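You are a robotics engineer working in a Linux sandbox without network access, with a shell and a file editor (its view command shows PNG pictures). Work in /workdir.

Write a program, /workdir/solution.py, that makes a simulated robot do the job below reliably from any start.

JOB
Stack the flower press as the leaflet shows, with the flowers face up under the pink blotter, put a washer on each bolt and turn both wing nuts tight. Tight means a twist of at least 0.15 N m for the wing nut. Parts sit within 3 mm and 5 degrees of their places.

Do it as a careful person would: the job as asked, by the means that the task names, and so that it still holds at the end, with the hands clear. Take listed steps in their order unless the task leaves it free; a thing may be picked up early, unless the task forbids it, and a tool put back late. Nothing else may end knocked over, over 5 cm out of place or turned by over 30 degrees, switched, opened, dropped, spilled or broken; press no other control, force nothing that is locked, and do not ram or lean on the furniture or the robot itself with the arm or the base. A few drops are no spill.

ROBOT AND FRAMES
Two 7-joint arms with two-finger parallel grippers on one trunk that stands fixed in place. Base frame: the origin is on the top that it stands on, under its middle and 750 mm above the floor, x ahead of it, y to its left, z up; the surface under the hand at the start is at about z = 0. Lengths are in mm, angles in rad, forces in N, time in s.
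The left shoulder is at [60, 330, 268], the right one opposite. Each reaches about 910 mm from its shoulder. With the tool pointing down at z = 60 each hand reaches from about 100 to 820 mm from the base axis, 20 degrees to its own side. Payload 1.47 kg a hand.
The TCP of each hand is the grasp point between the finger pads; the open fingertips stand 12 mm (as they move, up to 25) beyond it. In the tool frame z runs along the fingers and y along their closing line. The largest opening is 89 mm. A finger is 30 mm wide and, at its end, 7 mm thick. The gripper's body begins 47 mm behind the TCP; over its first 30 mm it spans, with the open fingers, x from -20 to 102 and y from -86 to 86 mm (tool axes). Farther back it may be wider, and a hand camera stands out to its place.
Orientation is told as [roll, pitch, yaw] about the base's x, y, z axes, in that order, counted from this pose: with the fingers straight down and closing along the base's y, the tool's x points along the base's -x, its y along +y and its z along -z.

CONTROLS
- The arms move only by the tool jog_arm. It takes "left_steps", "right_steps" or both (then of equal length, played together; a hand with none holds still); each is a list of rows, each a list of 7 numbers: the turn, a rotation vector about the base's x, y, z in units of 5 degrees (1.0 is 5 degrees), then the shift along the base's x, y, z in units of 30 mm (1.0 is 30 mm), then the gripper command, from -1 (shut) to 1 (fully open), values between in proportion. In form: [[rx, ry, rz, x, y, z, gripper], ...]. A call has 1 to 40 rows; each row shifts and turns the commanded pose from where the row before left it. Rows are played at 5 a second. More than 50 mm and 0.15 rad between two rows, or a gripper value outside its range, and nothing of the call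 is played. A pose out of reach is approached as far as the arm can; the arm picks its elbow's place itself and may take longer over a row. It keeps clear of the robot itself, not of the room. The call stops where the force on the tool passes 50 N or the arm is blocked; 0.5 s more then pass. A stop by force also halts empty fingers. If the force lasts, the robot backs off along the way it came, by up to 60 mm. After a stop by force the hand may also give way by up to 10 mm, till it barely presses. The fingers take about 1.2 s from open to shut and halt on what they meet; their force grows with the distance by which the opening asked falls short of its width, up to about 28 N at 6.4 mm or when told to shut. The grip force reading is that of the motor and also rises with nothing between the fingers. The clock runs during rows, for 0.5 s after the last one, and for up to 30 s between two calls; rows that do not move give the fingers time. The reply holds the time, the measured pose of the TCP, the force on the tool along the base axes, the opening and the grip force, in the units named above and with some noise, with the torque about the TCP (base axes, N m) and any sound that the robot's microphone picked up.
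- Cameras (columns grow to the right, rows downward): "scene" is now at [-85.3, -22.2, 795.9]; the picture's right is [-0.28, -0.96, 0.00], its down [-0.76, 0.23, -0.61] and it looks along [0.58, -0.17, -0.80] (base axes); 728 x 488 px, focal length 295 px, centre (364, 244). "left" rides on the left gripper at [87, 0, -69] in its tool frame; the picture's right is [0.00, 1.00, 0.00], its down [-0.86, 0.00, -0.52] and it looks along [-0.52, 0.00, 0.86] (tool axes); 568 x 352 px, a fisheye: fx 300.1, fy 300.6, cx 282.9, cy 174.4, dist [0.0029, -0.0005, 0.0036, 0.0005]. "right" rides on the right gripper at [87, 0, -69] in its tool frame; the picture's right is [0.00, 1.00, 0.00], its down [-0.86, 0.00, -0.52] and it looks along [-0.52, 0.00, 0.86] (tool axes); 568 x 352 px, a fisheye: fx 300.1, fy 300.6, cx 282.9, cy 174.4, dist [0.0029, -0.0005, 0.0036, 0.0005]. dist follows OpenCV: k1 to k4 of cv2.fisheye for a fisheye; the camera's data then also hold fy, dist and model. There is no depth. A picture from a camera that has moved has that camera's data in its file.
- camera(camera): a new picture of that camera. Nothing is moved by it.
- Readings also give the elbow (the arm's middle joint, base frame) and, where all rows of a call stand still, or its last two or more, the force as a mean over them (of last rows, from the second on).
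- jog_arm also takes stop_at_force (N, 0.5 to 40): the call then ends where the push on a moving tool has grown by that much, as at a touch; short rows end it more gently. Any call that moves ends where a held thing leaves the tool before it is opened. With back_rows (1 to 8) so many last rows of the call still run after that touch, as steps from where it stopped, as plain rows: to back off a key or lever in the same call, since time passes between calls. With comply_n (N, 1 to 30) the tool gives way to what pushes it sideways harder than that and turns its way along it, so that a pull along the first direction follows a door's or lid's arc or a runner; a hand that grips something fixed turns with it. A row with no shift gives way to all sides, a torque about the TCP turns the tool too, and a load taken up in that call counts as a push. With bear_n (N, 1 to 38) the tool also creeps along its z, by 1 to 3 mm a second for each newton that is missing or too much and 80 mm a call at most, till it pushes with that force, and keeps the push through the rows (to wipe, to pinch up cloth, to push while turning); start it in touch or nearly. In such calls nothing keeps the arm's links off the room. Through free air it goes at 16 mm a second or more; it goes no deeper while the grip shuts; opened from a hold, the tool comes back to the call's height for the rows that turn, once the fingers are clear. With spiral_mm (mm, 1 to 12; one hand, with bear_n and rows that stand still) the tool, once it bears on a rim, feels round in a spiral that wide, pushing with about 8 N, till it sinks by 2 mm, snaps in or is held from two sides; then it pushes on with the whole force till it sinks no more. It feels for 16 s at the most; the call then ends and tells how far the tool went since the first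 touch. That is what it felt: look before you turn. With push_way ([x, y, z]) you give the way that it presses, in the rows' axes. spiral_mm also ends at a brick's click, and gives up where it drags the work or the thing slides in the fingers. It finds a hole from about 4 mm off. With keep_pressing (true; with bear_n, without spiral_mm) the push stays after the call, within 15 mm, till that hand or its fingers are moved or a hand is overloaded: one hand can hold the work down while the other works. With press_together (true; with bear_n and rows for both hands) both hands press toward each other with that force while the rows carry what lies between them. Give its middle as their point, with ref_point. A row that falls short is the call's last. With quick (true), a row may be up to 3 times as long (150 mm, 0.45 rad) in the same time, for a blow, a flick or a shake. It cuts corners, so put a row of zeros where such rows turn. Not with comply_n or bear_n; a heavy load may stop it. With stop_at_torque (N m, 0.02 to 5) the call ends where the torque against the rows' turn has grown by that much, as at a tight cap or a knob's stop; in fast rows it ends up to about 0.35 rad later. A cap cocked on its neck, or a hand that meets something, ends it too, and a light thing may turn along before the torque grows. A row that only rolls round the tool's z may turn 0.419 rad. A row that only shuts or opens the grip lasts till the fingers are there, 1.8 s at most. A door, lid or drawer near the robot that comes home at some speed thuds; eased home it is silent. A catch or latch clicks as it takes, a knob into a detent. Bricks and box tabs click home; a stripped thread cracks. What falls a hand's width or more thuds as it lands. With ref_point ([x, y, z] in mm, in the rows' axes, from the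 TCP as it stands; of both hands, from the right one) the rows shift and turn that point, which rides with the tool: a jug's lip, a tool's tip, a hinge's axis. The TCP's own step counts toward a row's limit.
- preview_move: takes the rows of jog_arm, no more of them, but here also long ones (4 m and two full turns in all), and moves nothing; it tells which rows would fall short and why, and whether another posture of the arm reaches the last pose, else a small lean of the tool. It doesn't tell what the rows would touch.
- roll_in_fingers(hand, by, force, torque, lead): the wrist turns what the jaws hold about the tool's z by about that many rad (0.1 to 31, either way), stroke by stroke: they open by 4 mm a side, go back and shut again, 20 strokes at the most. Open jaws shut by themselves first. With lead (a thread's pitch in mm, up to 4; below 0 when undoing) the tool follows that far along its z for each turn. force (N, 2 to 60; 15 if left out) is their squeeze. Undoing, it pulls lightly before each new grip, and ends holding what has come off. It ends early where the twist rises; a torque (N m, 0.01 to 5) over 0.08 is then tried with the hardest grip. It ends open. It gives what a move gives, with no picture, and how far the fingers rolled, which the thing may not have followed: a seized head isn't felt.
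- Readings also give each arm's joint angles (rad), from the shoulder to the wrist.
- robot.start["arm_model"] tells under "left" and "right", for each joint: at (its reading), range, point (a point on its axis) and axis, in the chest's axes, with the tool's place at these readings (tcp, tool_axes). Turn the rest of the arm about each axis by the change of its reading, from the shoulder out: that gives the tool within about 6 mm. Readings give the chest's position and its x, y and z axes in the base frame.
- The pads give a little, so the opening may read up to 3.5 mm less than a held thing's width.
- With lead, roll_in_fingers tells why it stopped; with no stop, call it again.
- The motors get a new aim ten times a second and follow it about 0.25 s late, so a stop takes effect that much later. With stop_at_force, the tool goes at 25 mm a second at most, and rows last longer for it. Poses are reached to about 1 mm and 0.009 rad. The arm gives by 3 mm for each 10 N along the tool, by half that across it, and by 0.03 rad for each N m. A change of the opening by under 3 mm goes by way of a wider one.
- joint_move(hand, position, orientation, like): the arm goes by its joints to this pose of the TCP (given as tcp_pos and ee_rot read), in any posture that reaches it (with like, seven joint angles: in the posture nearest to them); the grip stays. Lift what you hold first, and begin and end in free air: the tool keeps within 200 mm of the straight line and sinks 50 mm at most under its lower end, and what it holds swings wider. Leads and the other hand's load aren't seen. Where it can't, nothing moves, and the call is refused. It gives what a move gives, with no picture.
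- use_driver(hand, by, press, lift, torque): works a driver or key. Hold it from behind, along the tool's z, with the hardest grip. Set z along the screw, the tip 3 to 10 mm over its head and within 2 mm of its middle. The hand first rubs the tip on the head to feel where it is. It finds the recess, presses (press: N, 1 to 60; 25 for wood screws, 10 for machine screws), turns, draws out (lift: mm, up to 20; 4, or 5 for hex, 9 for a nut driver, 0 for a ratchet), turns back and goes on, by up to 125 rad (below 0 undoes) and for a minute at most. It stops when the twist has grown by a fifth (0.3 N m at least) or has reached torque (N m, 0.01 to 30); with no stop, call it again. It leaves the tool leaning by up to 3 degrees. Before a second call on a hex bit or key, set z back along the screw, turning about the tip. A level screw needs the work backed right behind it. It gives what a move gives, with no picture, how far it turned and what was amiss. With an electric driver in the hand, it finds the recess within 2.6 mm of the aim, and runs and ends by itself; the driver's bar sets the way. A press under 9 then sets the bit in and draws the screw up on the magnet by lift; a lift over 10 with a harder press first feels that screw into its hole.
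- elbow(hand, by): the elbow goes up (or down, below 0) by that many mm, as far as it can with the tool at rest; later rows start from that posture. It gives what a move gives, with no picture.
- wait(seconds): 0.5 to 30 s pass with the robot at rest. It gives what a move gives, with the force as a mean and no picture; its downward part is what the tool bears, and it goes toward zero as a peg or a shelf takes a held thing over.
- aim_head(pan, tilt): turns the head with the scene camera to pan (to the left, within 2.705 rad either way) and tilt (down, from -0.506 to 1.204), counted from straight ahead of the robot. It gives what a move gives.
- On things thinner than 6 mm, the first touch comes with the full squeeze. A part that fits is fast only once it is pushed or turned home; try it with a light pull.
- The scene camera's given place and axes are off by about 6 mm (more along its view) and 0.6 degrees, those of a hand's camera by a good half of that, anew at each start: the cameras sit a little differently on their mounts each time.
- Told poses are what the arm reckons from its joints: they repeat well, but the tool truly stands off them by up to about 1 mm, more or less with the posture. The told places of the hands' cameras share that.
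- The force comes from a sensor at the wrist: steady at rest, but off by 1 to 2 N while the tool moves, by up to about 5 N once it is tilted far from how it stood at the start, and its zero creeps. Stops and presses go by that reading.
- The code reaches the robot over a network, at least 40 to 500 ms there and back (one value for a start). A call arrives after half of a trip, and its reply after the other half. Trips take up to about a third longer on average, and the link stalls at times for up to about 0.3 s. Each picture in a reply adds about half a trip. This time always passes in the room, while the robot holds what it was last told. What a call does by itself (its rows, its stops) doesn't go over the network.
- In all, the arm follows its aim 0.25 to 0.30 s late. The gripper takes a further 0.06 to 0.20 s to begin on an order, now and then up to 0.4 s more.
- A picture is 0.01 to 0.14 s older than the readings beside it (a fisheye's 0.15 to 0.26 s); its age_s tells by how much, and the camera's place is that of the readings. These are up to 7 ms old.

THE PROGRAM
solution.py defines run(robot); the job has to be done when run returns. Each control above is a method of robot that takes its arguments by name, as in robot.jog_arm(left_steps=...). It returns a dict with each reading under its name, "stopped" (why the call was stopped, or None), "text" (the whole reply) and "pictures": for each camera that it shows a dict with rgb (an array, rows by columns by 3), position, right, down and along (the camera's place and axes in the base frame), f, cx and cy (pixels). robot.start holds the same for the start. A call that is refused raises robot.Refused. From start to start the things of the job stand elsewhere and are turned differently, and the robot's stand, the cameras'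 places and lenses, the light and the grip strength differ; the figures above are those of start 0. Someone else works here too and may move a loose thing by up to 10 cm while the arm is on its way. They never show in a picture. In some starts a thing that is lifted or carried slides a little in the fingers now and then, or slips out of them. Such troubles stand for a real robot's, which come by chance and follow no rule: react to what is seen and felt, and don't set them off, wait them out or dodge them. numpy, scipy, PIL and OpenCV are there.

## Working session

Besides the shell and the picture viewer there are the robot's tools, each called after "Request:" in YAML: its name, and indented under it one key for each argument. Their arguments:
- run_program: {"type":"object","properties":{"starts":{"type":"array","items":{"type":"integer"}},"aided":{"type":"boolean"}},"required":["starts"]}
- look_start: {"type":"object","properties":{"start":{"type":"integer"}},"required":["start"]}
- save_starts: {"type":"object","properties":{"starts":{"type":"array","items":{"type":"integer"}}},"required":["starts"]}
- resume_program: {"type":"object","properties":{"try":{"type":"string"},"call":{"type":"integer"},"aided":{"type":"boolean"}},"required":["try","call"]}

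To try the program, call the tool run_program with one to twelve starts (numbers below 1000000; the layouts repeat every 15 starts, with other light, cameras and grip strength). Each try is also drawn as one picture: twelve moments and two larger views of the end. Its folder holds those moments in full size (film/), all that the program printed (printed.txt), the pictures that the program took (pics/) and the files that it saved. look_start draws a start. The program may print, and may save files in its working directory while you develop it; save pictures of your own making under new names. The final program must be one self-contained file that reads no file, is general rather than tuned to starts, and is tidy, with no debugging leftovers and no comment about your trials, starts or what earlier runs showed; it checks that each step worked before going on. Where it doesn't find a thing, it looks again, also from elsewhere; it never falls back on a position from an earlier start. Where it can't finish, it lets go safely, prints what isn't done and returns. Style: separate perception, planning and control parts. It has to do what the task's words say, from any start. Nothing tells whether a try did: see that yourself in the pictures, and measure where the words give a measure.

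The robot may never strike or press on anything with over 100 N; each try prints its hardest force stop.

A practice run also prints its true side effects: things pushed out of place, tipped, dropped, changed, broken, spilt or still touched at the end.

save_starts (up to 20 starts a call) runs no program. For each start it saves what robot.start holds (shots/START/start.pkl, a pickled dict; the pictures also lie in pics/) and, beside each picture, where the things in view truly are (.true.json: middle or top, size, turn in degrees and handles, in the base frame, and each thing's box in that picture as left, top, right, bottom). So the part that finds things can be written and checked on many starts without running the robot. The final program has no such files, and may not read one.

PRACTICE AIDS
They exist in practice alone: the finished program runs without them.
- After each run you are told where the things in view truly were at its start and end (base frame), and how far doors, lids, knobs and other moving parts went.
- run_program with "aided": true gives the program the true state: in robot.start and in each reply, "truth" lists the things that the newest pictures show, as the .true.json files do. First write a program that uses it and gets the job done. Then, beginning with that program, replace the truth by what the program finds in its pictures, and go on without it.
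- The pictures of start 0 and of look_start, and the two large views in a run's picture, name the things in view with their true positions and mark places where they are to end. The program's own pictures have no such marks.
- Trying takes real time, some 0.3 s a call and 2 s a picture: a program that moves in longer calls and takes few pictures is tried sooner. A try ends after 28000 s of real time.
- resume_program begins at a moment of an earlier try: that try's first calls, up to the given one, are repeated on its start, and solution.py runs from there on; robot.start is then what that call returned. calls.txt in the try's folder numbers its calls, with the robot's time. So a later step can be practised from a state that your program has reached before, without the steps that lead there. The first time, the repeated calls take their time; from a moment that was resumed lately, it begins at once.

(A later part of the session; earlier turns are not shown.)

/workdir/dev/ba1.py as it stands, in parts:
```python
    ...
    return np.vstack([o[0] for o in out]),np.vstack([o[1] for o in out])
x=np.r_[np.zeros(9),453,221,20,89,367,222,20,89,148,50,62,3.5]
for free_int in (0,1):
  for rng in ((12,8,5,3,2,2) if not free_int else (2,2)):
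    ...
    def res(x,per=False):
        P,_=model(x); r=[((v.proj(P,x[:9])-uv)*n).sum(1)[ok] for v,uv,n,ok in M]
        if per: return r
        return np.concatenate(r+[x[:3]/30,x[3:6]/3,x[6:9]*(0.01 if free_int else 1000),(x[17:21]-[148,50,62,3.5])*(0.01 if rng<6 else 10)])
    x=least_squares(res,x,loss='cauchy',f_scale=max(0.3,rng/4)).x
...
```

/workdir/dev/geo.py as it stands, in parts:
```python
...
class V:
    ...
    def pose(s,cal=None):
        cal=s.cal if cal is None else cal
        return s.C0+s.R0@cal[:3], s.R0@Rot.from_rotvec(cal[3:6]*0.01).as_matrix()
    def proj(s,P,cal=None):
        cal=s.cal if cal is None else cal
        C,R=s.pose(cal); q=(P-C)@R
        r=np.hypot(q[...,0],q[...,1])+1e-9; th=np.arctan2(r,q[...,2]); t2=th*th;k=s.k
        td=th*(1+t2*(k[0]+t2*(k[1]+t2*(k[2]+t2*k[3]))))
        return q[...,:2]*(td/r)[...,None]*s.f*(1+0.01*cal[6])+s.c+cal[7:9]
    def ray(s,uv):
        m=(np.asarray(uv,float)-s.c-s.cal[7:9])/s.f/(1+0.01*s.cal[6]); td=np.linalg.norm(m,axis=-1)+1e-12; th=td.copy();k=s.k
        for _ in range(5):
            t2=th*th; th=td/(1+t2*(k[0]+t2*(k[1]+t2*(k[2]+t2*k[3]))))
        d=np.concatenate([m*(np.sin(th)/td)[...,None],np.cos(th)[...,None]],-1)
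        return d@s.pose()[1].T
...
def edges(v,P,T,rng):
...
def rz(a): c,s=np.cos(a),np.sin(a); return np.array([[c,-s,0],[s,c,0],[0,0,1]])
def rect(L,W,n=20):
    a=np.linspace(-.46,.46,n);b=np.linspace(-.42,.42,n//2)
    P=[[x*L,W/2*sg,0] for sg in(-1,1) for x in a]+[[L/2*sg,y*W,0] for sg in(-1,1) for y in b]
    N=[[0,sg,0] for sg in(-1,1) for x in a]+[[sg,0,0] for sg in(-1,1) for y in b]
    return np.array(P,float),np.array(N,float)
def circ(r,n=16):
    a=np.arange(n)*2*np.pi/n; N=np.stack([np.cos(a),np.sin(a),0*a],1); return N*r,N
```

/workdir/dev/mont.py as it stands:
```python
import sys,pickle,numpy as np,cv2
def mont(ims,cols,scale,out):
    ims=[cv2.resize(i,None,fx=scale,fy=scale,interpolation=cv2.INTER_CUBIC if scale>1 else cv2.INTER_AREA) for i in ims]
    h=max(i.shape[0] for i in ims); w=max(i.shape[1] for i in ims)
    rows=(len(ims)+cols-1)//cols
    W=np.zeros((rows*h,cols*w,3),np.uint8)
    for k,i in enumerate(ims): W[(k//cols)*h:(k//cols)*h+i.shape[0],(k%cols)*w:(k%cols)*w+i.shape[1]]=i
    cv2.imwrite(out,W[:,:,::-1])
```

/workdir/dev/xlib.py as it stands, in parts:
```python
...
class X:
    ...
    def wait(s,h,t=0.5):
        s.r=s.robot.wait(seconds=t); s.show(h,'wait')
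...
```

```bash
cd /workdir/dev; cat > ba2.py <<'EOF'
from geo import *
from mont import mont
L=pickle.load(open('/workdir/runs/005_start0/log.pkl','rb'))
vs=[V(l[2]) for l in L]
def model(o,g=(148,50,62,3.5)):
    P,N=rect(g[0],g[1]); c,n=circ(g[3])
    P=np.vstack([P,c+[g[2],0,0],c-[g[2],0,0]]);N=np.vstack([N,-n,-n])
    R=rz(np.radians(o[3])); return P@R.T+o[:3],N@R.T
for i,v in enumerate(vs):
    v.cal=np.r_[0.5,0,0,-0.6,-0.3,0,0,0,0]
    o=np.r_[453,221,20,89.]
    if i==18: o[2]=63
    for rng in (12,6,3,2,2):
        P,N=model(o); uv,n,ok=edges(v,P,np.cross([0,0,1],N),rng)
        if rng<6: ok&=((v.pose()[0]-P)*N).sum(1)<0.05*(v.pose()[0][2]-20)+1000*(np.arange(len(P))>=60)
        else: ok&=np.arange(len(P))<60
        f=lambda o:((v.proj(model(o)[0])-uv)*n).sum(1)[ok]
        o=least_squares(f,o,loss='cauchy',f_scale=max(.3,rng/4)).x
    print(i,v.C0,np.round(o,2),ok.sum(),np.round(np.median(np.abs(f(o))),2))
mont([L[i][2]['rgb'] for i in (16,17,18,19)],2,1.5,'../pics/m0.png')
EOF
python3 ba2.py
```

```text
0 [409.7 127.5 178.3] [453.19 219.98  13.22  89.03] 58 0.11
1 [409.7 127.6 178.3] [453.18 220.1   13.17  89.06] 58 0.11
2 [409.7 127.6 178.5] [453.14 220.01  13.19  89.09] 58 0.12
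3 [409.7 127.6 178.5] [453.13 220.    13.22  89.08] 58 0.11
4 [409.7 127.6 178.5] [453.12 220.    13.22  89.09] 58 0.12
5 [409.7 127.6 178.5] [453.16 220.02  13.16  89.08] 58 0.12
6 [410.5 127.5 178.3] [452.98 220.07  13.26  89.12] 59 0.1
7 [410.4 127.5 178.3] [452.9  220.05  13.29  89.1 ] 59 0.11
8 [409.5 127.5 178.2] [453.11 219.82  13.18  89.09] 58 0.11
9 [409.6 127.6 178.3] [453.11 219.96  13.15  89.07] 58 0.12
10 [409.6 127.6 178.3] [453.08 219.96  13.19  89.09] 58 0.1
11 [409.6 127.6 178.3] [453.11 219.94  13.19  89.07] 58 0.12
12 [410.  128.7 178.2] [453.11 219.95  13.33  89.14] 58 0.11
13 [410.  128.7 178.2] [453.12 219.98  13.3   89.13] 58 0.08
14 [409.5 127.7 178.2] [453.01 220.09  13.25  89.07] 58 0.09
15 [409.5 127.8 178.3] [453.03 220.15  13.27  89.07] 58 0.11
16 [452.3 133.8 106.4] [452.64 220.41  13.15  89.13] 77 0.13
17 [452.3 133.8 106.4] [452.9  220.5   13.12  89.25] 76 0.18
18 [451.8 133.8 149.6] [452.42 220.39  56.2   89.25] 67 0.23
19 [451.3 133.8 179.8] [452.82 219.84  12.92  89.17] 82 0.13
```

View /workdir/pics/m0.png

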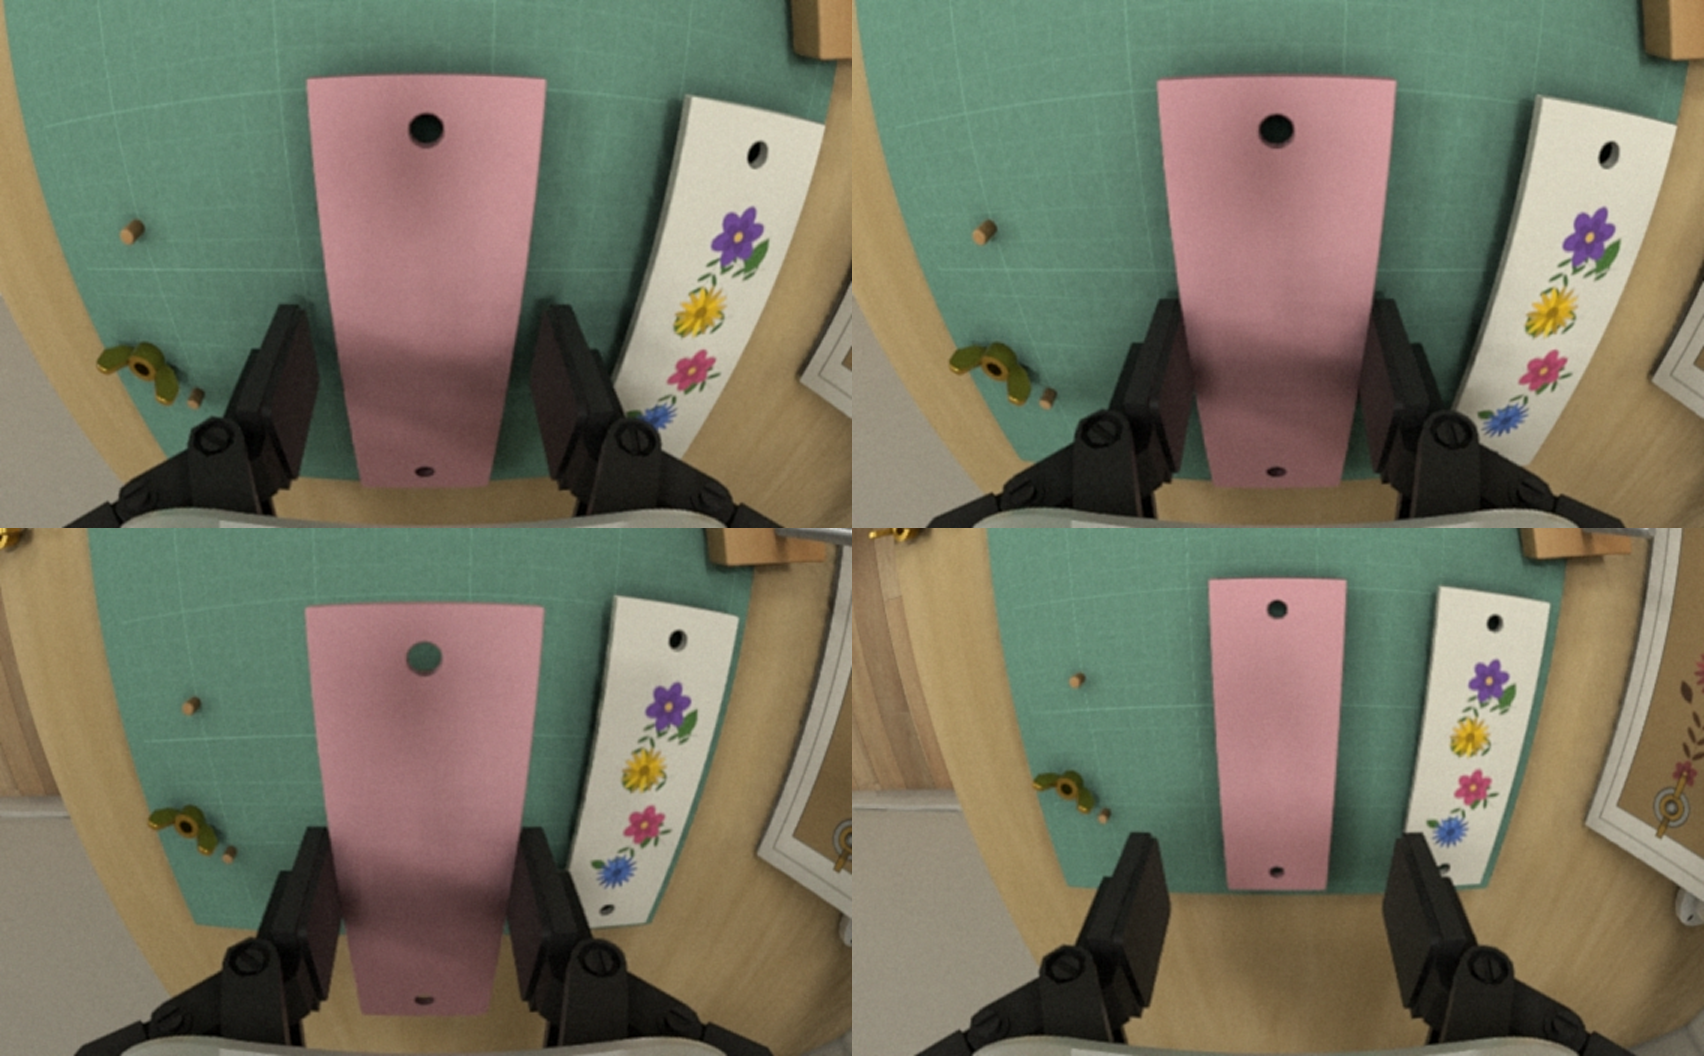

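```bash
cd /workdir/dev; sed -e 's/(x\[17:21\]-\[148,50,62,3.5\])\*(0.01 if rng<6 else 10)/(x[17:21]-[148,50,62,3.5])*(0.01 if rng<6 else 10),(x[[11,15]]-20)*100/' -e 's/for free_int in (0,1)/for free_int in (0,)/' -e 's/x=np.r_\[np.zeros(9)/x=np.r_[0,3,-6,np.zeros(6)/' ba1.py > ba1b.py; python3 ba1b.py | tail -1
cat > carve.py <<'EOF'
from geo import *
from mont import mont
L=pickle.load(open('/workdir/runs/004_start0/log.pkl','rb')); x=pickle.load(open('x004.pkl','rb'))
vs=[V(l[2]) for l in L]
for v in vs: v.cal=x[:9]
def tri(obs):
    A=0;b=0
    for i,uv in obs:
        d=vs[i].ray(uv);C=vs[i].pose()[0];M=np.eye(3)-np.outer(d,d);A=A+M;b=b+M@C
    p=np.linalg.solve(A,b); return p,[np.round(vs[i].proj(p)-uv,1) for i,uv in obs]
o=lambda x0,y0,X,Y:(x0-60+(X+.5)/4-.5,y0-60+(Y+.5)/4-.5)
hub,e=tri([(13,o(283,232,240,246)),(14,o(268,92,240,238)),(15,o(290,300,243,244)),(17,o(284,222,241,229)),(18,o(268,80,244,231))]);print(hub,e)
def plane(v,org,a,b,ra,rb,s=16):
    A,B=np.meshgrid(np.arange(ra[0],ra[1],1/s),np.arange(rb[1],rb[0],-1/s))
    P=org+A[...,None]*a+B[...,None]*b
    uv=v.proj(P).astype(np.float32); im=cv2.remap(v.rgb,uv[...,0],uv[...,1],cv2.INTER_CUBIC)
    for g in range(int(np.ceil(ra[0]/2))*2,int(ra[1]),2): im[::4,int((g-ra[0])*s)]=(0,0,255) if g%10 else (255,0,0)
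    for g in range(int(np.ceil(rb[0]/2))*2+2,int(rb[1]),2): im[int((rb[1]-g)*s),::4]=(0,0,255) if g%10 else (255,0,0)
    return im
a=rz(np.radians(175))[:,0];n=rz(np.radians(175))[:,1];Z=np.array([0,0,1.])
org=np.r_[hub[:2],0]
sg=np.sign((vs[13].pose()[0]-org)@n)
ims=[plane(vs[13],org+n*sg*1.5,a,Z,(-20,20),(-8,22)),plane(vs[15],org+n*sg*1.5,a,Z,(-20,20),(-8,22)),plane(vs[18],hub,a,n,(-20,20),(-15,15)),
 plane(vs[12],np.array([521.3,75.3,19]),a,n,(-20,20),(-15,15))]
b=rz(np.radians(-76))[:,0];m=rz(np.radians(-76))[:,1]
for s in(-1,1):
    org=np.array([344,52,0])+b*62*s
    d=vs[8].pose()[0]-org; d[2]=0; d/=np.linalg.norm(d)
    ims.append(plane(vs[8],org,np.cross(Z,d),Z,(-20,20),(42,72)))
mont(ims,3,1,'../pics/m0.png')
EOF
python3 carve.py
```

```text
2 [0.59, 3.97, -6.03, -0.64, -0.32, -0.03, 0.0, 0.0, -0.0, 453.26, 220.67, 20.0, 89.19, 367.16, 221.83, 20.0, 89.2, 148.21, 50.07, 62.07, 3.42] [0.14, 0.65, 0.11, 0.22, 0.16, 0.16, 0.12, 0.08]
[629.29355504  96.30219773   7.8313344 ] [array([-0.8,  0.2]), array([-0.9,  0.5]), array([-0.1, -0.7]), array([-0.1,  0.3]), array([0.1, 1.5])]
```

View /workdir/pics/m0.png

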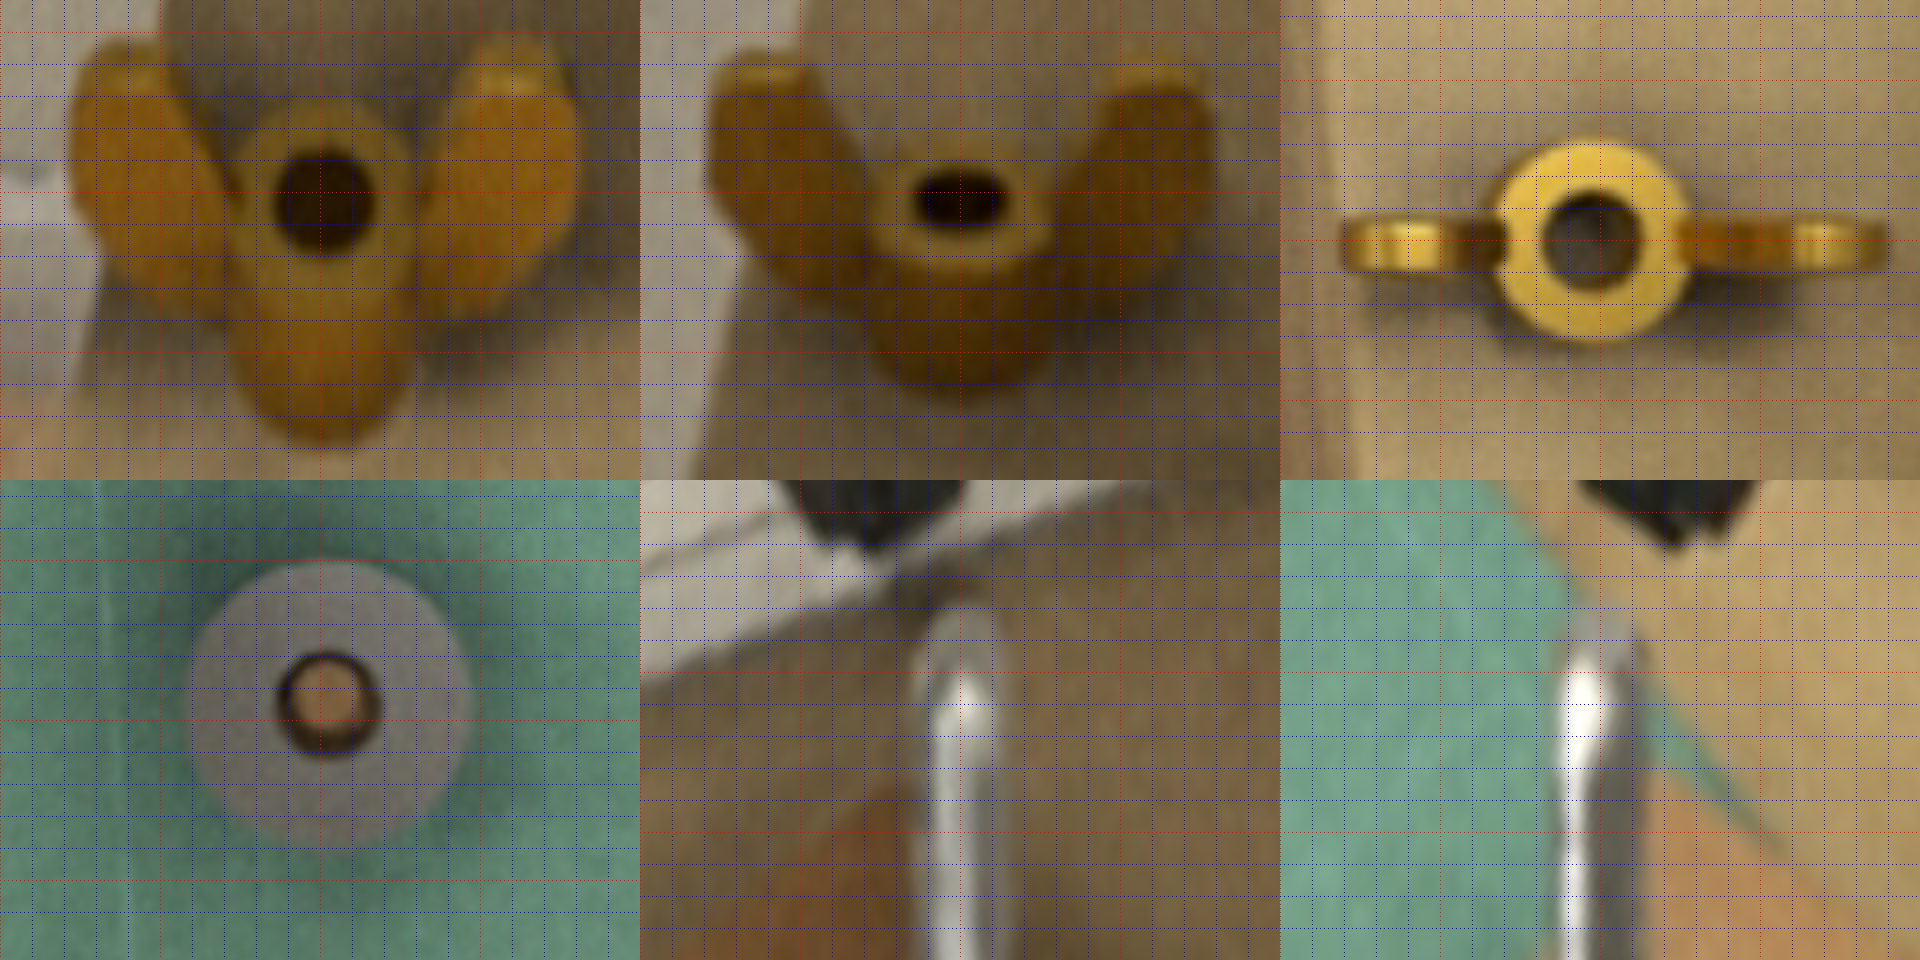

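```bash
mkdir -p /workdir/src; cd /workdir/src; cat > 00_head.py <<'EOF'
"""Assemble the flower press and tighten its wing nuts.

Lengths are in mm and angles in rad. The world frame is the robot's base frame with the table at z = 0.
A part's frame has its origin in the middle of its underside, x along its length and z up.
The hand frame has its origin in the TCP, x away from the camera, y along the closing line and z up the fingers.
"""
from dataclasses import dataclass, field

import cv2
import numpy as np
from scipy.optimize import least_squares
from scipy.spatial.transform import Rotation

# ======================================================================================================================
# The kit
# ======================================================================================================================

SIZES = {
    "base": (150.0, 52.0, 12.0),
    "spacer": (148.0, 50.0, 4.0),
    "flower blotter": (148.0, 50.0, 4.0),
    "pink blotter": (148.0, 50.0, 4.0),
    "top": (150.0, 52.0, 9.0),
    "washer": (18.0, 18.0, 4.0),
    "nut": (32.0, 12.4, 17.0),
}
LEAFLET_ORDER = ("spacer", "flower blotter", "pink blotter", "spacer", "top")
BOARDS = ("base", "spacer", "flower blotter", "pink blotter", "top")

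BOLT_X, BOLT_RADIUS, BOLT_TIP_RADIUS, BOLT_TOP = 62.0, 3.0, 2.1, 54.0
PLATE_HOLE, WASHER_HOLE, NUT_HOLE = 3.5, 3.3, 3.2
HUB_RADIUS, HUB_HEIGHT, WING_THICKNESS = 6.1, 8.0, 3.1
WING_OUTLINE = ((5.3, 2.0), (9.0, 3.0), (13.0, 6.5), (15.7, 10.5), (16.0, 13.5), (15.0, 16.0), (13.0, 17.0),
                (11.0, 16.8), (9.5, 15.0), (5.3, 8.0))

MAT_SIZE = (570.0, 250.0, 8.0)
MAT_TOP = MAT_SIZE[2]
PLATE_REST, WASHER_REST = 16.0, 15.0

UP = np.array([0.0, 0.0, 1.0])


class Trouble(Exception):
    """A step did not work; the caller may try it again."""


class GiveUp(Exception):
    """The job cannot be finished."""


# ======================================================================================================================
# Geometry
# ======================================================================================================================

def frame(x=0.0, y=0.0, z=0.0, roll=0.0, pitch=0.0, yaw=0.0):
    pose = np.eye(4)
    pose[:3, :3] = Rotation.from_euler("xyz", [roll, pitch, yaw]).as_matrix()
    pose[:3, 3] = x, y, z
    return pose


def nudge(six):
    """The pose that a shift and a rotation vector give."""
    pose = np.eye(4)
    pose[:3, :3] = cv2.Rodrigues(np.asarray(six[3:6], float))[0]
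    pose[:3, 3] = six[:3]
    return pose


def shifted(pose, dx=0.0, dy=0.0, dz=0.0):
    """The pose moved along the world's axes."""
    return frame(dx, dy, dz) @ pose


def inverse(pose):
    return np.linalg.inv(pose)


def carry(pose, points):
    return np.asarray(points, float) @ pose[:3, :3].T + pose[:3, 3]


def unit(vectors):
    return vectors / (np.linalg.norm(vectors, axis=-1, keepdims=True) + 1e-12)


def yaw_of(pose):
    return float(np.arctan2(pose[1, 0], pose[0, 0]))


def tilt_of(pose):
    return float(np.arccos(np.clip(pose[2, 2], -1, 1)))


def levelled(pose, z=None):
    return frame(pose[0, 3], pose[1, 3], pose[2, 3] if z is None else z, yaw=yaw_of(pose))


def apart(a, b):
    """The horizontal distance between two poses."""
    return float(np.hypot(*(a[:2, 3] - b[:2, 3])))


def wrap(angle, period=2 * np.pi):
    return (angle + period / 2) % period - period / 2


def ring(count, start=0.0, end=2 * np.pi):
    """Level unit vectors spread evenly over an arc."""
    angles = start + (np.arange(count) + 0.5) * (end - start) / count
    return np.stack([np.cos(angles), np.sin(angles), np.zeros(count)], 1)


def box_corners(low, high):
    return np.array([[x, y, z] for x in (low[0], high[0]) for y in (low[1], high[1]) for z in (low[2], high[2])], float)


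def finger_length(opening):
    """How far the fingertips stand beyond the TCP."""
    return float(np.interp(opening, [0, 18, 30, 40, 50, 60, 75, 89], [24.7, 25.1, 24.9, 24.1, 22.9, 21.1, 17.3, 12.2]))


def finger_boxes(opening):
    """Boxes (low, high) in the hand frame that enclose the fingers and their linkages."""
    half, tip = opening / 2, -finger_length(opening)
    sections = ((15, half, half + 7, tip, tip + 18), (15, half, half + 15, tip + 18, tip + 42),
                (18, half + 3, half + 24, tip + 36, tip + 52), (20, half + 3, max(half + 42, 60), tip + 48, 77))
    boxes = []
    for depth, inner, outer, bottom, top in sections:
        boxes.append(((-depth, inner, bottom), (depth, outer, top)))
        boxes.append(((-depth, -outer, bottom), (depth, -inner, top)))
    return boxes


def gripper_boxes(opening):
    """The fingers, the camera with its bracket, the gripper's body and the wrist."""
    return finger_boxes(opening) + [((-104, -25, 47), (0, 25, 110)), ((-40, -55, 47), (40, 55, 160)),
                                    ((-60, -60, 160), (60, 60, 300))]

EOF
cat > 10_camera.py <<'EOF'

# ======================================================================================================================
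# Perception: cameras and edge fitting
# ======================================================================================================================

class View:
    """A picture with its camera model. `mount` corrects the told pose of the camera, `rise` its told height."""

    def __init__(self, picture, mount=np.eye(4), rise=0.0):
        self.image = cv2.GaussianBlur(np.asarray(picture["rgb"], np.float32), (0, 0), 0.7)
        self.focal = np.array([picture["f"], picture.get("fy", picture["f"])], float)
        self.centre = np.array([picture["cx"], picture["cy"]], float)
        self.fisheye = np.asarray(picture["dist"], float) if picture.get("model") == "fisheye" else None
        u, _, vt = np.linalg.svd(np.stack([picture["right"], picture["down"], picture["along"]], 1))
        self.told = np.eye(4)
        self.told[:3, :3] = u @ vt
        self.told[:3, 3] = np.asarray(picture["position"], float) + rise * UP
        self.pose = self.told @ mount
        self.clear = np.zeros(self.image.shape[:2], np.uint8)
        self.clear[3:-3, 3:-3] = 1

    @property
    def eye(self):
        return self.pose[:3, 3]

    def _stretch(self, angle):
        return 1 + np.polyval(np.append(self.fisheye[::-1], 0), angle ** 2)

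    def project(self, points, pose=None):
        pose = self.pose if pose is None else pose
        local = (points - pose[:3, 3]) @ pose[:3, :3]
        if self.fisheye is None:
            return local[..., :2] / np.maximum(local[..., 2:], 1e-3) * self.focal + self.centre
        radius = np.hypot(local[..., 0], local[..., 1]) + 1e-9
        angle = np.arctan2(radius, local[..., 2])
        return local[..., :2] * (angle * self._stretch(angle) / radius)[..., None] * self.focal + self.centre

    def rays(self, pixels):
        flat = (np.asarray(pixels, float) - self.centre) / self.focal
        radius = np.linalg.norm(flat, axis=-1, keepdims=True) + 1e-12
        angle = np.arctan(radius)
        if self.fisheye is not None:
            for _ in range(6):
                angle = radius / self._stretch(angle)
        return np.concatenate([flat * np.sin(angle) / radius, np.cos(angle)], -1) @ self.pose[:3, :3].T

    def on_level(self, pixels, z):
        """Where the pixels' rays meet the level z."""
        rays = self.rays(pixels)
        return self.eye + rays * (z - self.eye[2]) / np.minimum(rays[..., 2:], -1e-3)

    def sample(self, pixels, image=None, how=cv2.INTER_LINEAR):
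        image = self.image if image is None else image
        grid = np.asarray(pixels, np.float32)
        flat = grid if grid.ndim == 3 else grid.reshape(1, -1, 2)
        values = cv2.remap(image, flat, None, how, borderMode=cv2.BORDER_REPLICATE)
        return values.reshape(grid.shape[:-1] + image.shape[2:])

    def shows(self, pixels):
        return self.sample(pixels, self.clear, cv2.INTER_NEAREST) > 0

    def hide(self, pose, boxes, margin=2):
        """Mark the pixels that these boxes cover."""
        share = np.linspace(0, 1, 5)[:, None, None, None]
        for low, high in boxes:
            corners = carry(pose, box_corners(low, high))
            points = (corners[:, None] * share + corners[None] * (1 - share)).reshape(-1, 3)
            hull = cv2.convexHull(np.round(self.project(points)).astype(np.int32))
            cv2.fillConvexPoly(self.clear, hull, 0)
            cv2.polylines(self.clear, [hull], True, 0, 2 * margin + 1)


@dataclass
class Outline:
    """Sample points on a part's edges, in the part's frame.

    `plain` points to the side on which the picture is of one colour; the edge is the first step met from there.
    """
    points: np.ndarray
    tangents: np.ndarray
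    plain: np.ndarray
    weights: np.ndarray

    @staticmethod
    def of(points, tangents, plain, weights=1.0):
        points = np.asarray(points, float)
        return Outline(points, np.broadcast_to(tangents, points.shape), np.broadcast_to(plain, points.shape),
                       np.broadcast_to(weights, len(points)))

    def __add__(self, other):
        return Outline(*(np.concatenate([a, b]) for a, b in zip(vars(self).values(), vars(other).values())))


def face_edges(points, outward, eye):
    """Edges of a level top face. Those above a wall that the camera sees are less sharp and count less."""
    wall_seen = np.sum(unit(eye - points) * outward, 1) > 0.03
    return Outline.of(points, np.cross(UP, outward), -outward, np.where(wall_seen, 0.4, 1.0))


def rectangle_outline(size, eye):
    length, width, height = size
    along, across = np.linspace(-0.47, 0.47, 22) * length, np.linspace(-0.42, 0.42, 10) * width
    points = [(x, side * width / 2, height) for side in (-1, 1) for x in along]
    points += [(side * length / 2, y, height) for side in (-1, 1) for y in across]
    outward = [(0, side, 0) for side in (-1, 1) for _ in along] + [(side, 0, 0) for side in (-1, 1) for _ in across]
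    return face_edges(np.array(points), np.array(outward, float), eye)


def hole_outline(centre, radius, eye):
    return face_edges(centre + ring(16) * radius, -ring(16), eye)


def plate_outline(kind, eye):
    size = SIZES[kind]
    outline = rectangle_outline(size, eye)
    for side in (-1, 1):
        outline += hole_outline(np.array([side * BOLT_X, 0, size[2]]), PLATE_HOLE, eye)
    return outline


def washer_outline(eye):
    top = SIZES["washer"][2] * UP
    return face_edges(top + ring(36) * SIZES["washer"][0] / 2, ring(36), eye) + hole_outline(top, WASHER_HOLE, eye)


def bolt_outline(x, foot, eye):
    """The silhouette of a bolt that stands free from the height `foot` up."""
    axis = np.array([x, 0.0, 0.0])
    away = (axis - eye) * [1, 1, 0]
    distance = np.linalg.norm(away)
    heading = np.arctan2(away[1], away[0])
    arc = ring(9, heading - np.pi / 2, heading + np.pi / 2)
    shoulder, tip = (axis + arc * radius + z * UP for radius, z in
                     ((BOLT_RADIUS, BOLT_TOP - BOLT_RADIUS + BOLT_TIP_RADIUS), (BOLT_TIP_RADIUS, BOLT_TOP)))
    sight = unit(tip - eye)
    tip_stands_out = np.sum(sight * arc, 1) > -sight[:, 2]
    outline = Outline.of(np.where(tip_stands_out[:, None], tip, shoulder), np.cross(UP, arc), arc + UP)
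    if distance > 4 * BOLT_RADIUS:
        heights = np.arange(BOLT_TOP - 2, foot + 1, -2.0)[:, None] * UP
        for side in (-1, 1):
            angle = heading + side * (np.pi / 2 + np.arcsin(BOLT_RADIUS / distance))
            outward = np.array([np.cos(angle), np.sin(angle), 0])
            outline += Outline.of(axis + outward * BOLT_RADIUS + heights, UP, outward)
    return outline


def bolts_outline(foot, eye):
    return bolt_outline(-BOLT_X, foot, eye) + bolt_outline(BOLT_X, foot, eye)


EDGE_CHANNELS = np.array([[0.2, 0.2, 0.2], [0.9, -0.9, 0.0], [0.5, 0.5, -1.0]], np.float32)


@dataclass
class Matches:
    """Model points with the places in one view where their edges were found."""
    view: View
    points: np.ndarray
    pixels: np.ndarray
    normals: np.ndarray
    weights: np.ndarray
    visible: float

    def errors(self, pose, camera=None):
        return np.sum((self.view.project(carry(pose, self.points), camera) - self.pixels) * self.normals, 1)


def match_edges(view, outline, pose, reach):
    """Search for each edge across its predicted place, up to `reach` pixels to either side."""
    pixels = view.project(carry(pose, outline.points))
    along = unit(view.project(carry(pose, outline.points + 0.1 * outline.tangents)) - pixels)
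    normals = along[:, ::-1] * [-1, 1]
    plain = view.project(carry(pose, outline.points + 0.1 * outline.plain)) - pixels
    normals *= -np.sign(np.sum(normals * plain, 1, keepdims=True))
    steps = np.arange(-reach - 1, reach + 1.01, 0.25)
    lines = pixels[:, None] + normals[:, None] * steps[None, :, None]
    profile = sum(view.sample(lines + along[:, None] * side, how=cv2.INTER_CUBIC) for side in (-0.8, 0, 0.8)) / 3
    slope = np.linalg.norm((profile[:, 4:] - profile[:, :-4]) @ EDGE_CHANNELS.T, axis=2)
    before, here, after = slope[:, :-4], slope[:, 2:-2], slope[:, 4:]
    peaks = (here >= slope[:, 1:-3]) & (here > slope[:, 3:-1]) & (here > 3.5) & view.shows(lines[:, 4:-4])
    strength = np.where(peaks, here, 0)
    if reach > 3:
        best = np.argmax(strength * np.exp(-0.5 * (steps[4:-4] / reach) ** 2), 1)
    else:
        best = np.argmax(strength >= 0.45 * strength.max(1, keepdims=True), 1)
    at = np.arange(len(best)), best
    bend = np.minimum(before[at] - 2 * here[at] + after[at], -1e-6)
    offsets = steps[4:-4][best] + np.clip(0.25 * (before[at] - after[at]) / bend, -0.25, 0.25)
    visible = view.shows(pixels)
    found = visible & peaks[at]
    return Matches(view, outline.points[found], (pixels + normals * offsets[:, None])[found], normals[found],
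                   outline.weights[found], float(outline.weights[visible].sum()))


@dataclass
class Fit:
    """A fitted pose; `support` is the share of the visible outline that was found, `seen` how much was visible."""
    pose: np.ndarray
    support: float
    seen: float
    matches: list


def softened(errors, scale):
    """Residuals whose squares give the Cauchy loss."""
    return np.sign(errors) * np.sqrt(np.log1p((errors / scale) ** 2))


def fit_outline(views, outline_of, guess, slack, reaches=(10, 6, 3, 2.5, 2)):
    """Fit a pose to the edges in the views. `slack` holds the expected errors of the guess along and about its axes."""
    slack = np.asarray(slack, float)
    pose, change, matches = guess, np.zeros(6), []
    for reach in reaches:
        matches = [match_edges(view, outline_of(carry(inverse(pose), view.eye)), pose, reach) for view in views]
        scale = max(0.4, reach / 5)

        def residuals(trial):
            moved = guess @ nudge(trial * slack)
            return np.concatenate([softened(m.errors(moved), scale) * np.sqrt(m.weights) for m in matches] + [trial])

        change = least_squares(residuals, change, method="lm", max_nfev=200).x
        pose = guess @ nudge(change * slack)
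    seen = sum(m.visible for m in matches)
    found = sum(m.weights[np.abs(m.errors(pose)) < 0.9].sum() for m in matches)
    return Fit(pose, found / max(seen, 1.0), seen, matches)


def calibrate_mount(fits, rest):
    """The correction of a hand camera's told pose that makes several views of one level part agree.

    The part's underside lies at the height `rest`, which fixes the camera's height on the hand.
    """
    middle = np.mean([fit.pose[:2, 3] for fit in fits], 0)
    scale = np.array([10, 10, 10, 0.02, 0.02, 0.02])

    def residuals(trial, softness):
        mount, pose = nudge(trial[:6] * scale), frame(trial[6], trial[7], rest, yaw=trial[8])
        rows = [softened(m.errors(pose, m.view.told @ mount), softness) * np.sqrt(m.weights)
                for fit in fits for m in fit.matches]
        return np.concatenate(rows + [trial[:6]])

    solution = np.concatenate([np.zeros(6), middle, [yaw_of(fits[0].pose)]])
    for softness in (20.0, 3.0, 0.8):
        solution = least_squares(residuals, solution, args=(softness,), method="lm").x
    miss = np.median(np.abs(residuals(solution, 100.0)[:-6])) * 100.0
    return nudge(solution[:6] * scale), frame(solution[6], solution[7], rest, yaw=solution[8]), miss

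EOF
cat > 40_hand.py <<'EOF'

# ======================================================================================================================
# Control: one arm with its gripper and camera
# ======================================================================================================================

TURN_UNIT, SHIFT_UNIT, FULL_OPENING, MAX_ROWS = np.radians(5), 30.0, 89.0, 40


class Hand:
    """Moves one hand along straight lines and keeps track of its commanded and its measured pose."""

    def __init__(self, robot, name):
        self.robot, self.name = robot, name
        self.side = 1 if name == "left" else -1
        self.mount = np.eye(4)
        self.rise = 0.0
        self.reply = robot.start
        self.aim = self._measured()
        self.asked_opening = min(self.opening, FULL_OPENING)

    def _reading(self, what):
        return self.reply[f"{self.name}_{what}"]

    def _measured(self):
        return np.concatenate([np.asarray(self._reading("tcp_pos"), float) + self.rise * UP, self._reading("ee_rot")])

    @property
    def pose(self):
        return frame(*self._measured())

    @property
    def opening(self):
        return float(self._reading("width"))

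    @property
    def force(self):
        return np.asarray(self._reading("ft_force"), float)

    @property
    def torque(self):
        return np.asarray(self._reading("torque"), float)

    def set_rise(self, rise):
        """Count heights so that the told height plus `rise` is the height over the table."""
        self.aim[2] += rise - self.rise
        self.rise = rise

    def _coordinates(self, pose):
        roll, pitch, yaw = Rotation.from_matrix(pose[:3, :3]).as_euler("xyz")
        middle = middle_yaw(self.side, pose)
        return np.concatenate([pose[:3, 3], [roll, pitch, middle + wrap(yaw - middle)]])

    def _play(self, stations, **options):
        """Send one row for each station. Returns why the call was stopped, or None."""
        command = float(np.clip(2 * self.asked_opening / FULL_OPENING - 1, -1, 1))
        for first in range(0, len(stations), MAX_ROWS):
            rows, last = [], self.aim
            for station in stations[first:first + MAX_ROWS]:
                turn = Rotation.from_euler("xyz", station[3:]) * Rotation.from_euler("xyz", last[3:]).inv()
                rows.append([*(turn.as_rotvec() / TURN_UNIT), *((station[:3] - last[:3]) / SHIFT_UNIT), command])
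                last = station
            self.reply = self.robot.jog_arm(**{f"{self.name}_steps": np.array(rows).tolist()}, **options)
            self.aim = last.copy()
            if self.reply["stopped"] or "bear_n" in options:
                self._take_measured_aim()
            if self.reply["stopped"]:
                return self.reply["stopped"]
        return None

    def _take_measured_aim(self):
        self.aim = self._coordinates(self.pose)

    def move(self, *poses, step=35.0, turn=0.14, rest=1, **options):
        """Go through the poses in steps of at most this length and turn. Returns why it was stopped, or None."""
        stations, last = [], self.aim
        for pose in poses:
            goal = self._coordinates(pose)
            way = goal - last
            count = int(np.ceil(max(np.linalg.norm(way[:3]) / step, np.linalg.norm(way[3:]) / turn, 1e-6)))
            stations += [last + way * (i + 1) / count for i in range(count)]
            last = goal
        return self._play(stations + [last] * rest, **options)

    def settle(self, pose, tolerance=0.3, tries=6):
        """Correct the commanded pose till the measured one agrees with this one."""
        for _ in range(tries):
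            miss = self._coordinates(pose) - self._coordinates(self.pose)
            if np.hypot(*miss[:2]) < tolerance and abs(miss[5]) * BOLT_X < 1.5 * tolerance:
                return
            miss[3:5] = 0
            self._play([self.aim + 0.8 * miss])

    def lower(self, distance, force, step=1.5):
        """Go straight down till the push has grown by `force`. Returns whether something was touched."""
        count = int(np.ceil(distance / step))
        stations = [self.aim - np.append(UP, np.zeros(3)) * distance * (i + 1) / count for i in range(count)]
        return self._play(stations, stop_at_force=force) is not None

    def raise_by(self, distance, step=10.0):
        return self.move(shifted(frame(*self.aim), dz=distance), step=step)

    def set_opening(self, opening):
        self.asked_opening = opening
        self._play([self.aim] * 2)

    def pause(self, seconds=0.5):
        self.reply = self.robot.wait(seconds=seconds)

    def look(self):
        view = View(self.robot.camera(camera=self.name)["pictures"][self.name], self.mount, self.rise)
        view.hide(self.pose, finger_boxes(self.opening), margin=4)
        view.clear[-22:] = 0
        return view

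EOF
cat > 30_plan.py <<'EOF'

# ======================================================================================================================
# Planning
# ======================================================================================================================

SHOULDER = np.array([60.0, 330.0])


def from_shoulder(side, pose):
    return pose[:2, 3] - SHOULDER * [1, side]


def middle_yaw(side, pose):
    """The yaw at which the wrist of this arm (1 left, -1 right) is in the middle of its range."""
    x, y = from_shoulder(side, pose)
    return side * np.pi + float(np.arctan2(y, x))

EOF
cd ..; cat > dev/devlib.py <<'EOF'

# ---------------- development only ----------------
import pickle, time
LOG=[]
_look=Hand.look
def look(self):
    pic=self.robot.camera(camera=self.name)
    self.truth=pic.get('truth')
    class R:
        camera=staticmethod(lambda camera: pic)
    r=self.robot; self.robot=R
    try: v=_look(self)
    finally: self.robot=r
    v.index=len(LOG)
    import sys
    f=sys._getframe(1); names=[]
    while f and len(names)<3: names.append(f.f_code.co_name); f=f.f_back
    LOG.append(dict(pic=pic['pictures'][self.name],hand=self.name,mount=self.mount.copy(),rise=self.rise,pose=self.pose,opening=self.opening,truth=pic.get('truth'),who=names,t=self.reply['time_s']))
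    print(f'   pic {v.index} {self.name} {names[:2]}')
    return v
Hand.look=look
def P(T):
    e=np.degrees(Rotation.from_matrix(T[:3,:3]).as_euler('xyz'))
    return '(%.2f %.2f %.2f | %.1f %.1f %.2f)'%(*T[:3,3],*e)
_play=Hand._play
def play(self,stations,**o):
    s=_play(self,stations,**o)
    r=self.reply
    extra=[l for l in r['text'].split('\n') if not l.startswith(('left_','right_','time_s','chest','head','left joints','right joints','stopped'))]
    print('   . %.0f %s n%d %s w%.1f g%.0f F%s Tz%.2f %s %s %s'%(r['time_s'],self.name[0],len(stations),P(self.pose),self.opening,r[self.name+'_grip_force'],self.force.tolist(),self.torque[2],o or '',(s or '')[:110],extra or ''))
    return s
Hand._play=play
def save_log(): pickle.dump(LOG,open('log.pkl','wb'))
EOF
cat > dev/off.py <<'EOF'
import sys,glob,pickle
sys.path.insert(0,'/workdir/dev')
for f in sorted(glob.glob('/workdir/src/*.py')): exec(compile(open(f).read(),f,'exec'))
from mont import mont
def P(T):
    e=np.degrees(Rotation.from_matrix(T[:3,:3]).as_euler('xyz'))
    return '(%.2f %.2f %.2f | %.1f %.1f %.2f)'%(*T[:3,3],*e)
def load(run): return pickle.load(open(glob.glob(f'/workdir/runs/{run}*/log.pkl')[0],'rb'))
def view_of(l,mount=None):
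    v=View(l['pic'],l['mount'] if mount is None else mount,l['rise']); v.hide(l['pose'],finger_boxes(l['opening']),margin=4); v.clear[-22:]=0; v.rgb=l['pic']['rgb']; return v
def draw(v,fit=None,s=3,mask=False,crop=None):
    im=cv2.resize(v.rgb,None,fx=s,fy=s,interpolation=cv2.INTER_CUBIC)
    if mask:
        c,_=cv2.findContours(cv2.resize(v.clear,None,fx=s,fy=s,interpolation=cv2.INTER_NEAREST),cv2.RETR_LIST,cv2.CHAIN_APPROX_NONE); cv2.drawContours(im,c,-1,(0,255,255),1)
    for f in (fit if isinstance(fit,list) else [fit] if fit else []):
        for m in f.matches:
            if m.view is not v: continue
            for p,q in zip(m.pixels,v.project(carry(f.pose,m.points))):
                cv2.circle(im,tuple(np.round((p+.5)*s-.5).astype(int).tolist()),1,(255,0,0),-1); cv2.circle(im,tuple(np.round((q+.5)*s-.5).astype(int).tolist()),1,(0,0,255),-1)
    if crop is not None:
        x,y,r=[int(a*s) for a in crop]; im=cv2.copyMakeBorder(im,r,r,r,r,cv2.BORDER_CONSTANT)[max(y,0):max(y,0)+2*r,max(x,0):max(x,0)+2*r]
    return im
EOF
cat > dev/t1.py <<'EOF'
exec(open('/workdir/dev/off.py').read())
def conv(l): 
    r=l[1]; return dict(pic=l[2],mount=np.eye(4),rise=0,pose=frame(*r['left_tcp_pos'],*r['left_ee_rot']),opening=r['left_width'])
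L=[conv(l) for l in load('004')]
import time;t=time.time()
fits=[fit_outline([view_of(L[i])],lambda e:plate_outline('pink blotter',e),frame(453,221,10,yaw=np.radians(89)),[10,10,10,.01,.01,.1],(14,8,5,3,2)) for i in (2,4,5)]
print(time.time()-t)
for f in fits: print(P(f.pose),f.support,f.seen)
M,pose,miss=calibrate_mount(fits,16); print(P(M),P(pose),miss)
ims=[]
for i in (6,7,8,9):
    v=view_of(L[i],M)
    f=fit_outline([v],lambda e:rectangle_outline(SIZES['base'],e),frame(344,52,8,yaw=np.radians(-76)),[5,5,1e-3,1e-5,1e-5,.1]); 
    b=fit_outline([v],lambda e:bolts_outline(12,e),f.pose,[1,1,1e-3,1e-5,1e-5,.02],(3,2.5,2))
    print(i,P(f.pose),round(f.support,2),f.seen,P(b.pose),round(b.support,2),b.seen)
    for s in(-1,1): ims.append(draw(v,[f,b],5,crop=(*v.project(carry(f.pose,[s*62,0,36])),40)))
for i in (10,11,12):
    v=view_of(L[i],M); f=fit_outline([v],washer_outline,frame(521,75,15),[3,3,1e-3,1e-5,1e-5,1e-5]); print(i,P(f.pose),f.support)
mont(ims,4,1,'/workdir/pics/m0.png')
L5=[conv(l) for l in load('005')]
mont([draw(view_of(l,M),None,1,True) for l in (L[0],L[19],L[20],L5[17])],2,1,'/workdir/pics/m1.png')
EOF
python3 dev/t1.py
```

```text
0.06945180892944336
(452.90 218.74 8.83 | 0.1 0.4 89.14) 1.0 67.20000000000002
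(454.69 220.55 8.38 | -0.0 0.0 89.29) 1.0 73.80000000000001
(453.12 222.32 8.58 | -0.2 -0.3 89.21) 1.0 67.20000000000002
(0.40 4.78 -5.66 | -0.2 -0.1 0.01) (453.09 220.57 16.00 | 0.0 0.0 89.16) 0.08979009622332712
6 (343.40 51.69 8.00 | 0.0 -0.0 -76.13) 1.0 50.8 (344.03 52.26 8.00 | 0.0 -0.0 -76.43) 0.82 98.0
7 (344.22 50.62 8.00 | -0.0 0.0 -76.30) 0.93 58.0 (343.67 52.23 8.00 | -0.0 -0.0 -76.15) 0.81 98.0
8 (342.97 52.41 8.00 | -0.0 0.0 -76.29) 0.82 50.8 (343.52 51.81 8.00 | 0.0 0.0 -76.45) 0.8 88.0
9 (344.02 51.82 8.00 | -0.0 0.0 -76.21) 0.83 58.0 (343.58 51.94 8.00 | -0.0 0.0 -76.11) 0.88 98.0
10 (520.67 75.30 15.00 | 0.0 -0.0 0.00) 1.0
11 (520.41 75.05 15.00 | 0.0 -0.0 -0.00) 1.0
12 (520.80 74.90 15.00 | 0.0 -0.0 0.00) 1.0
```

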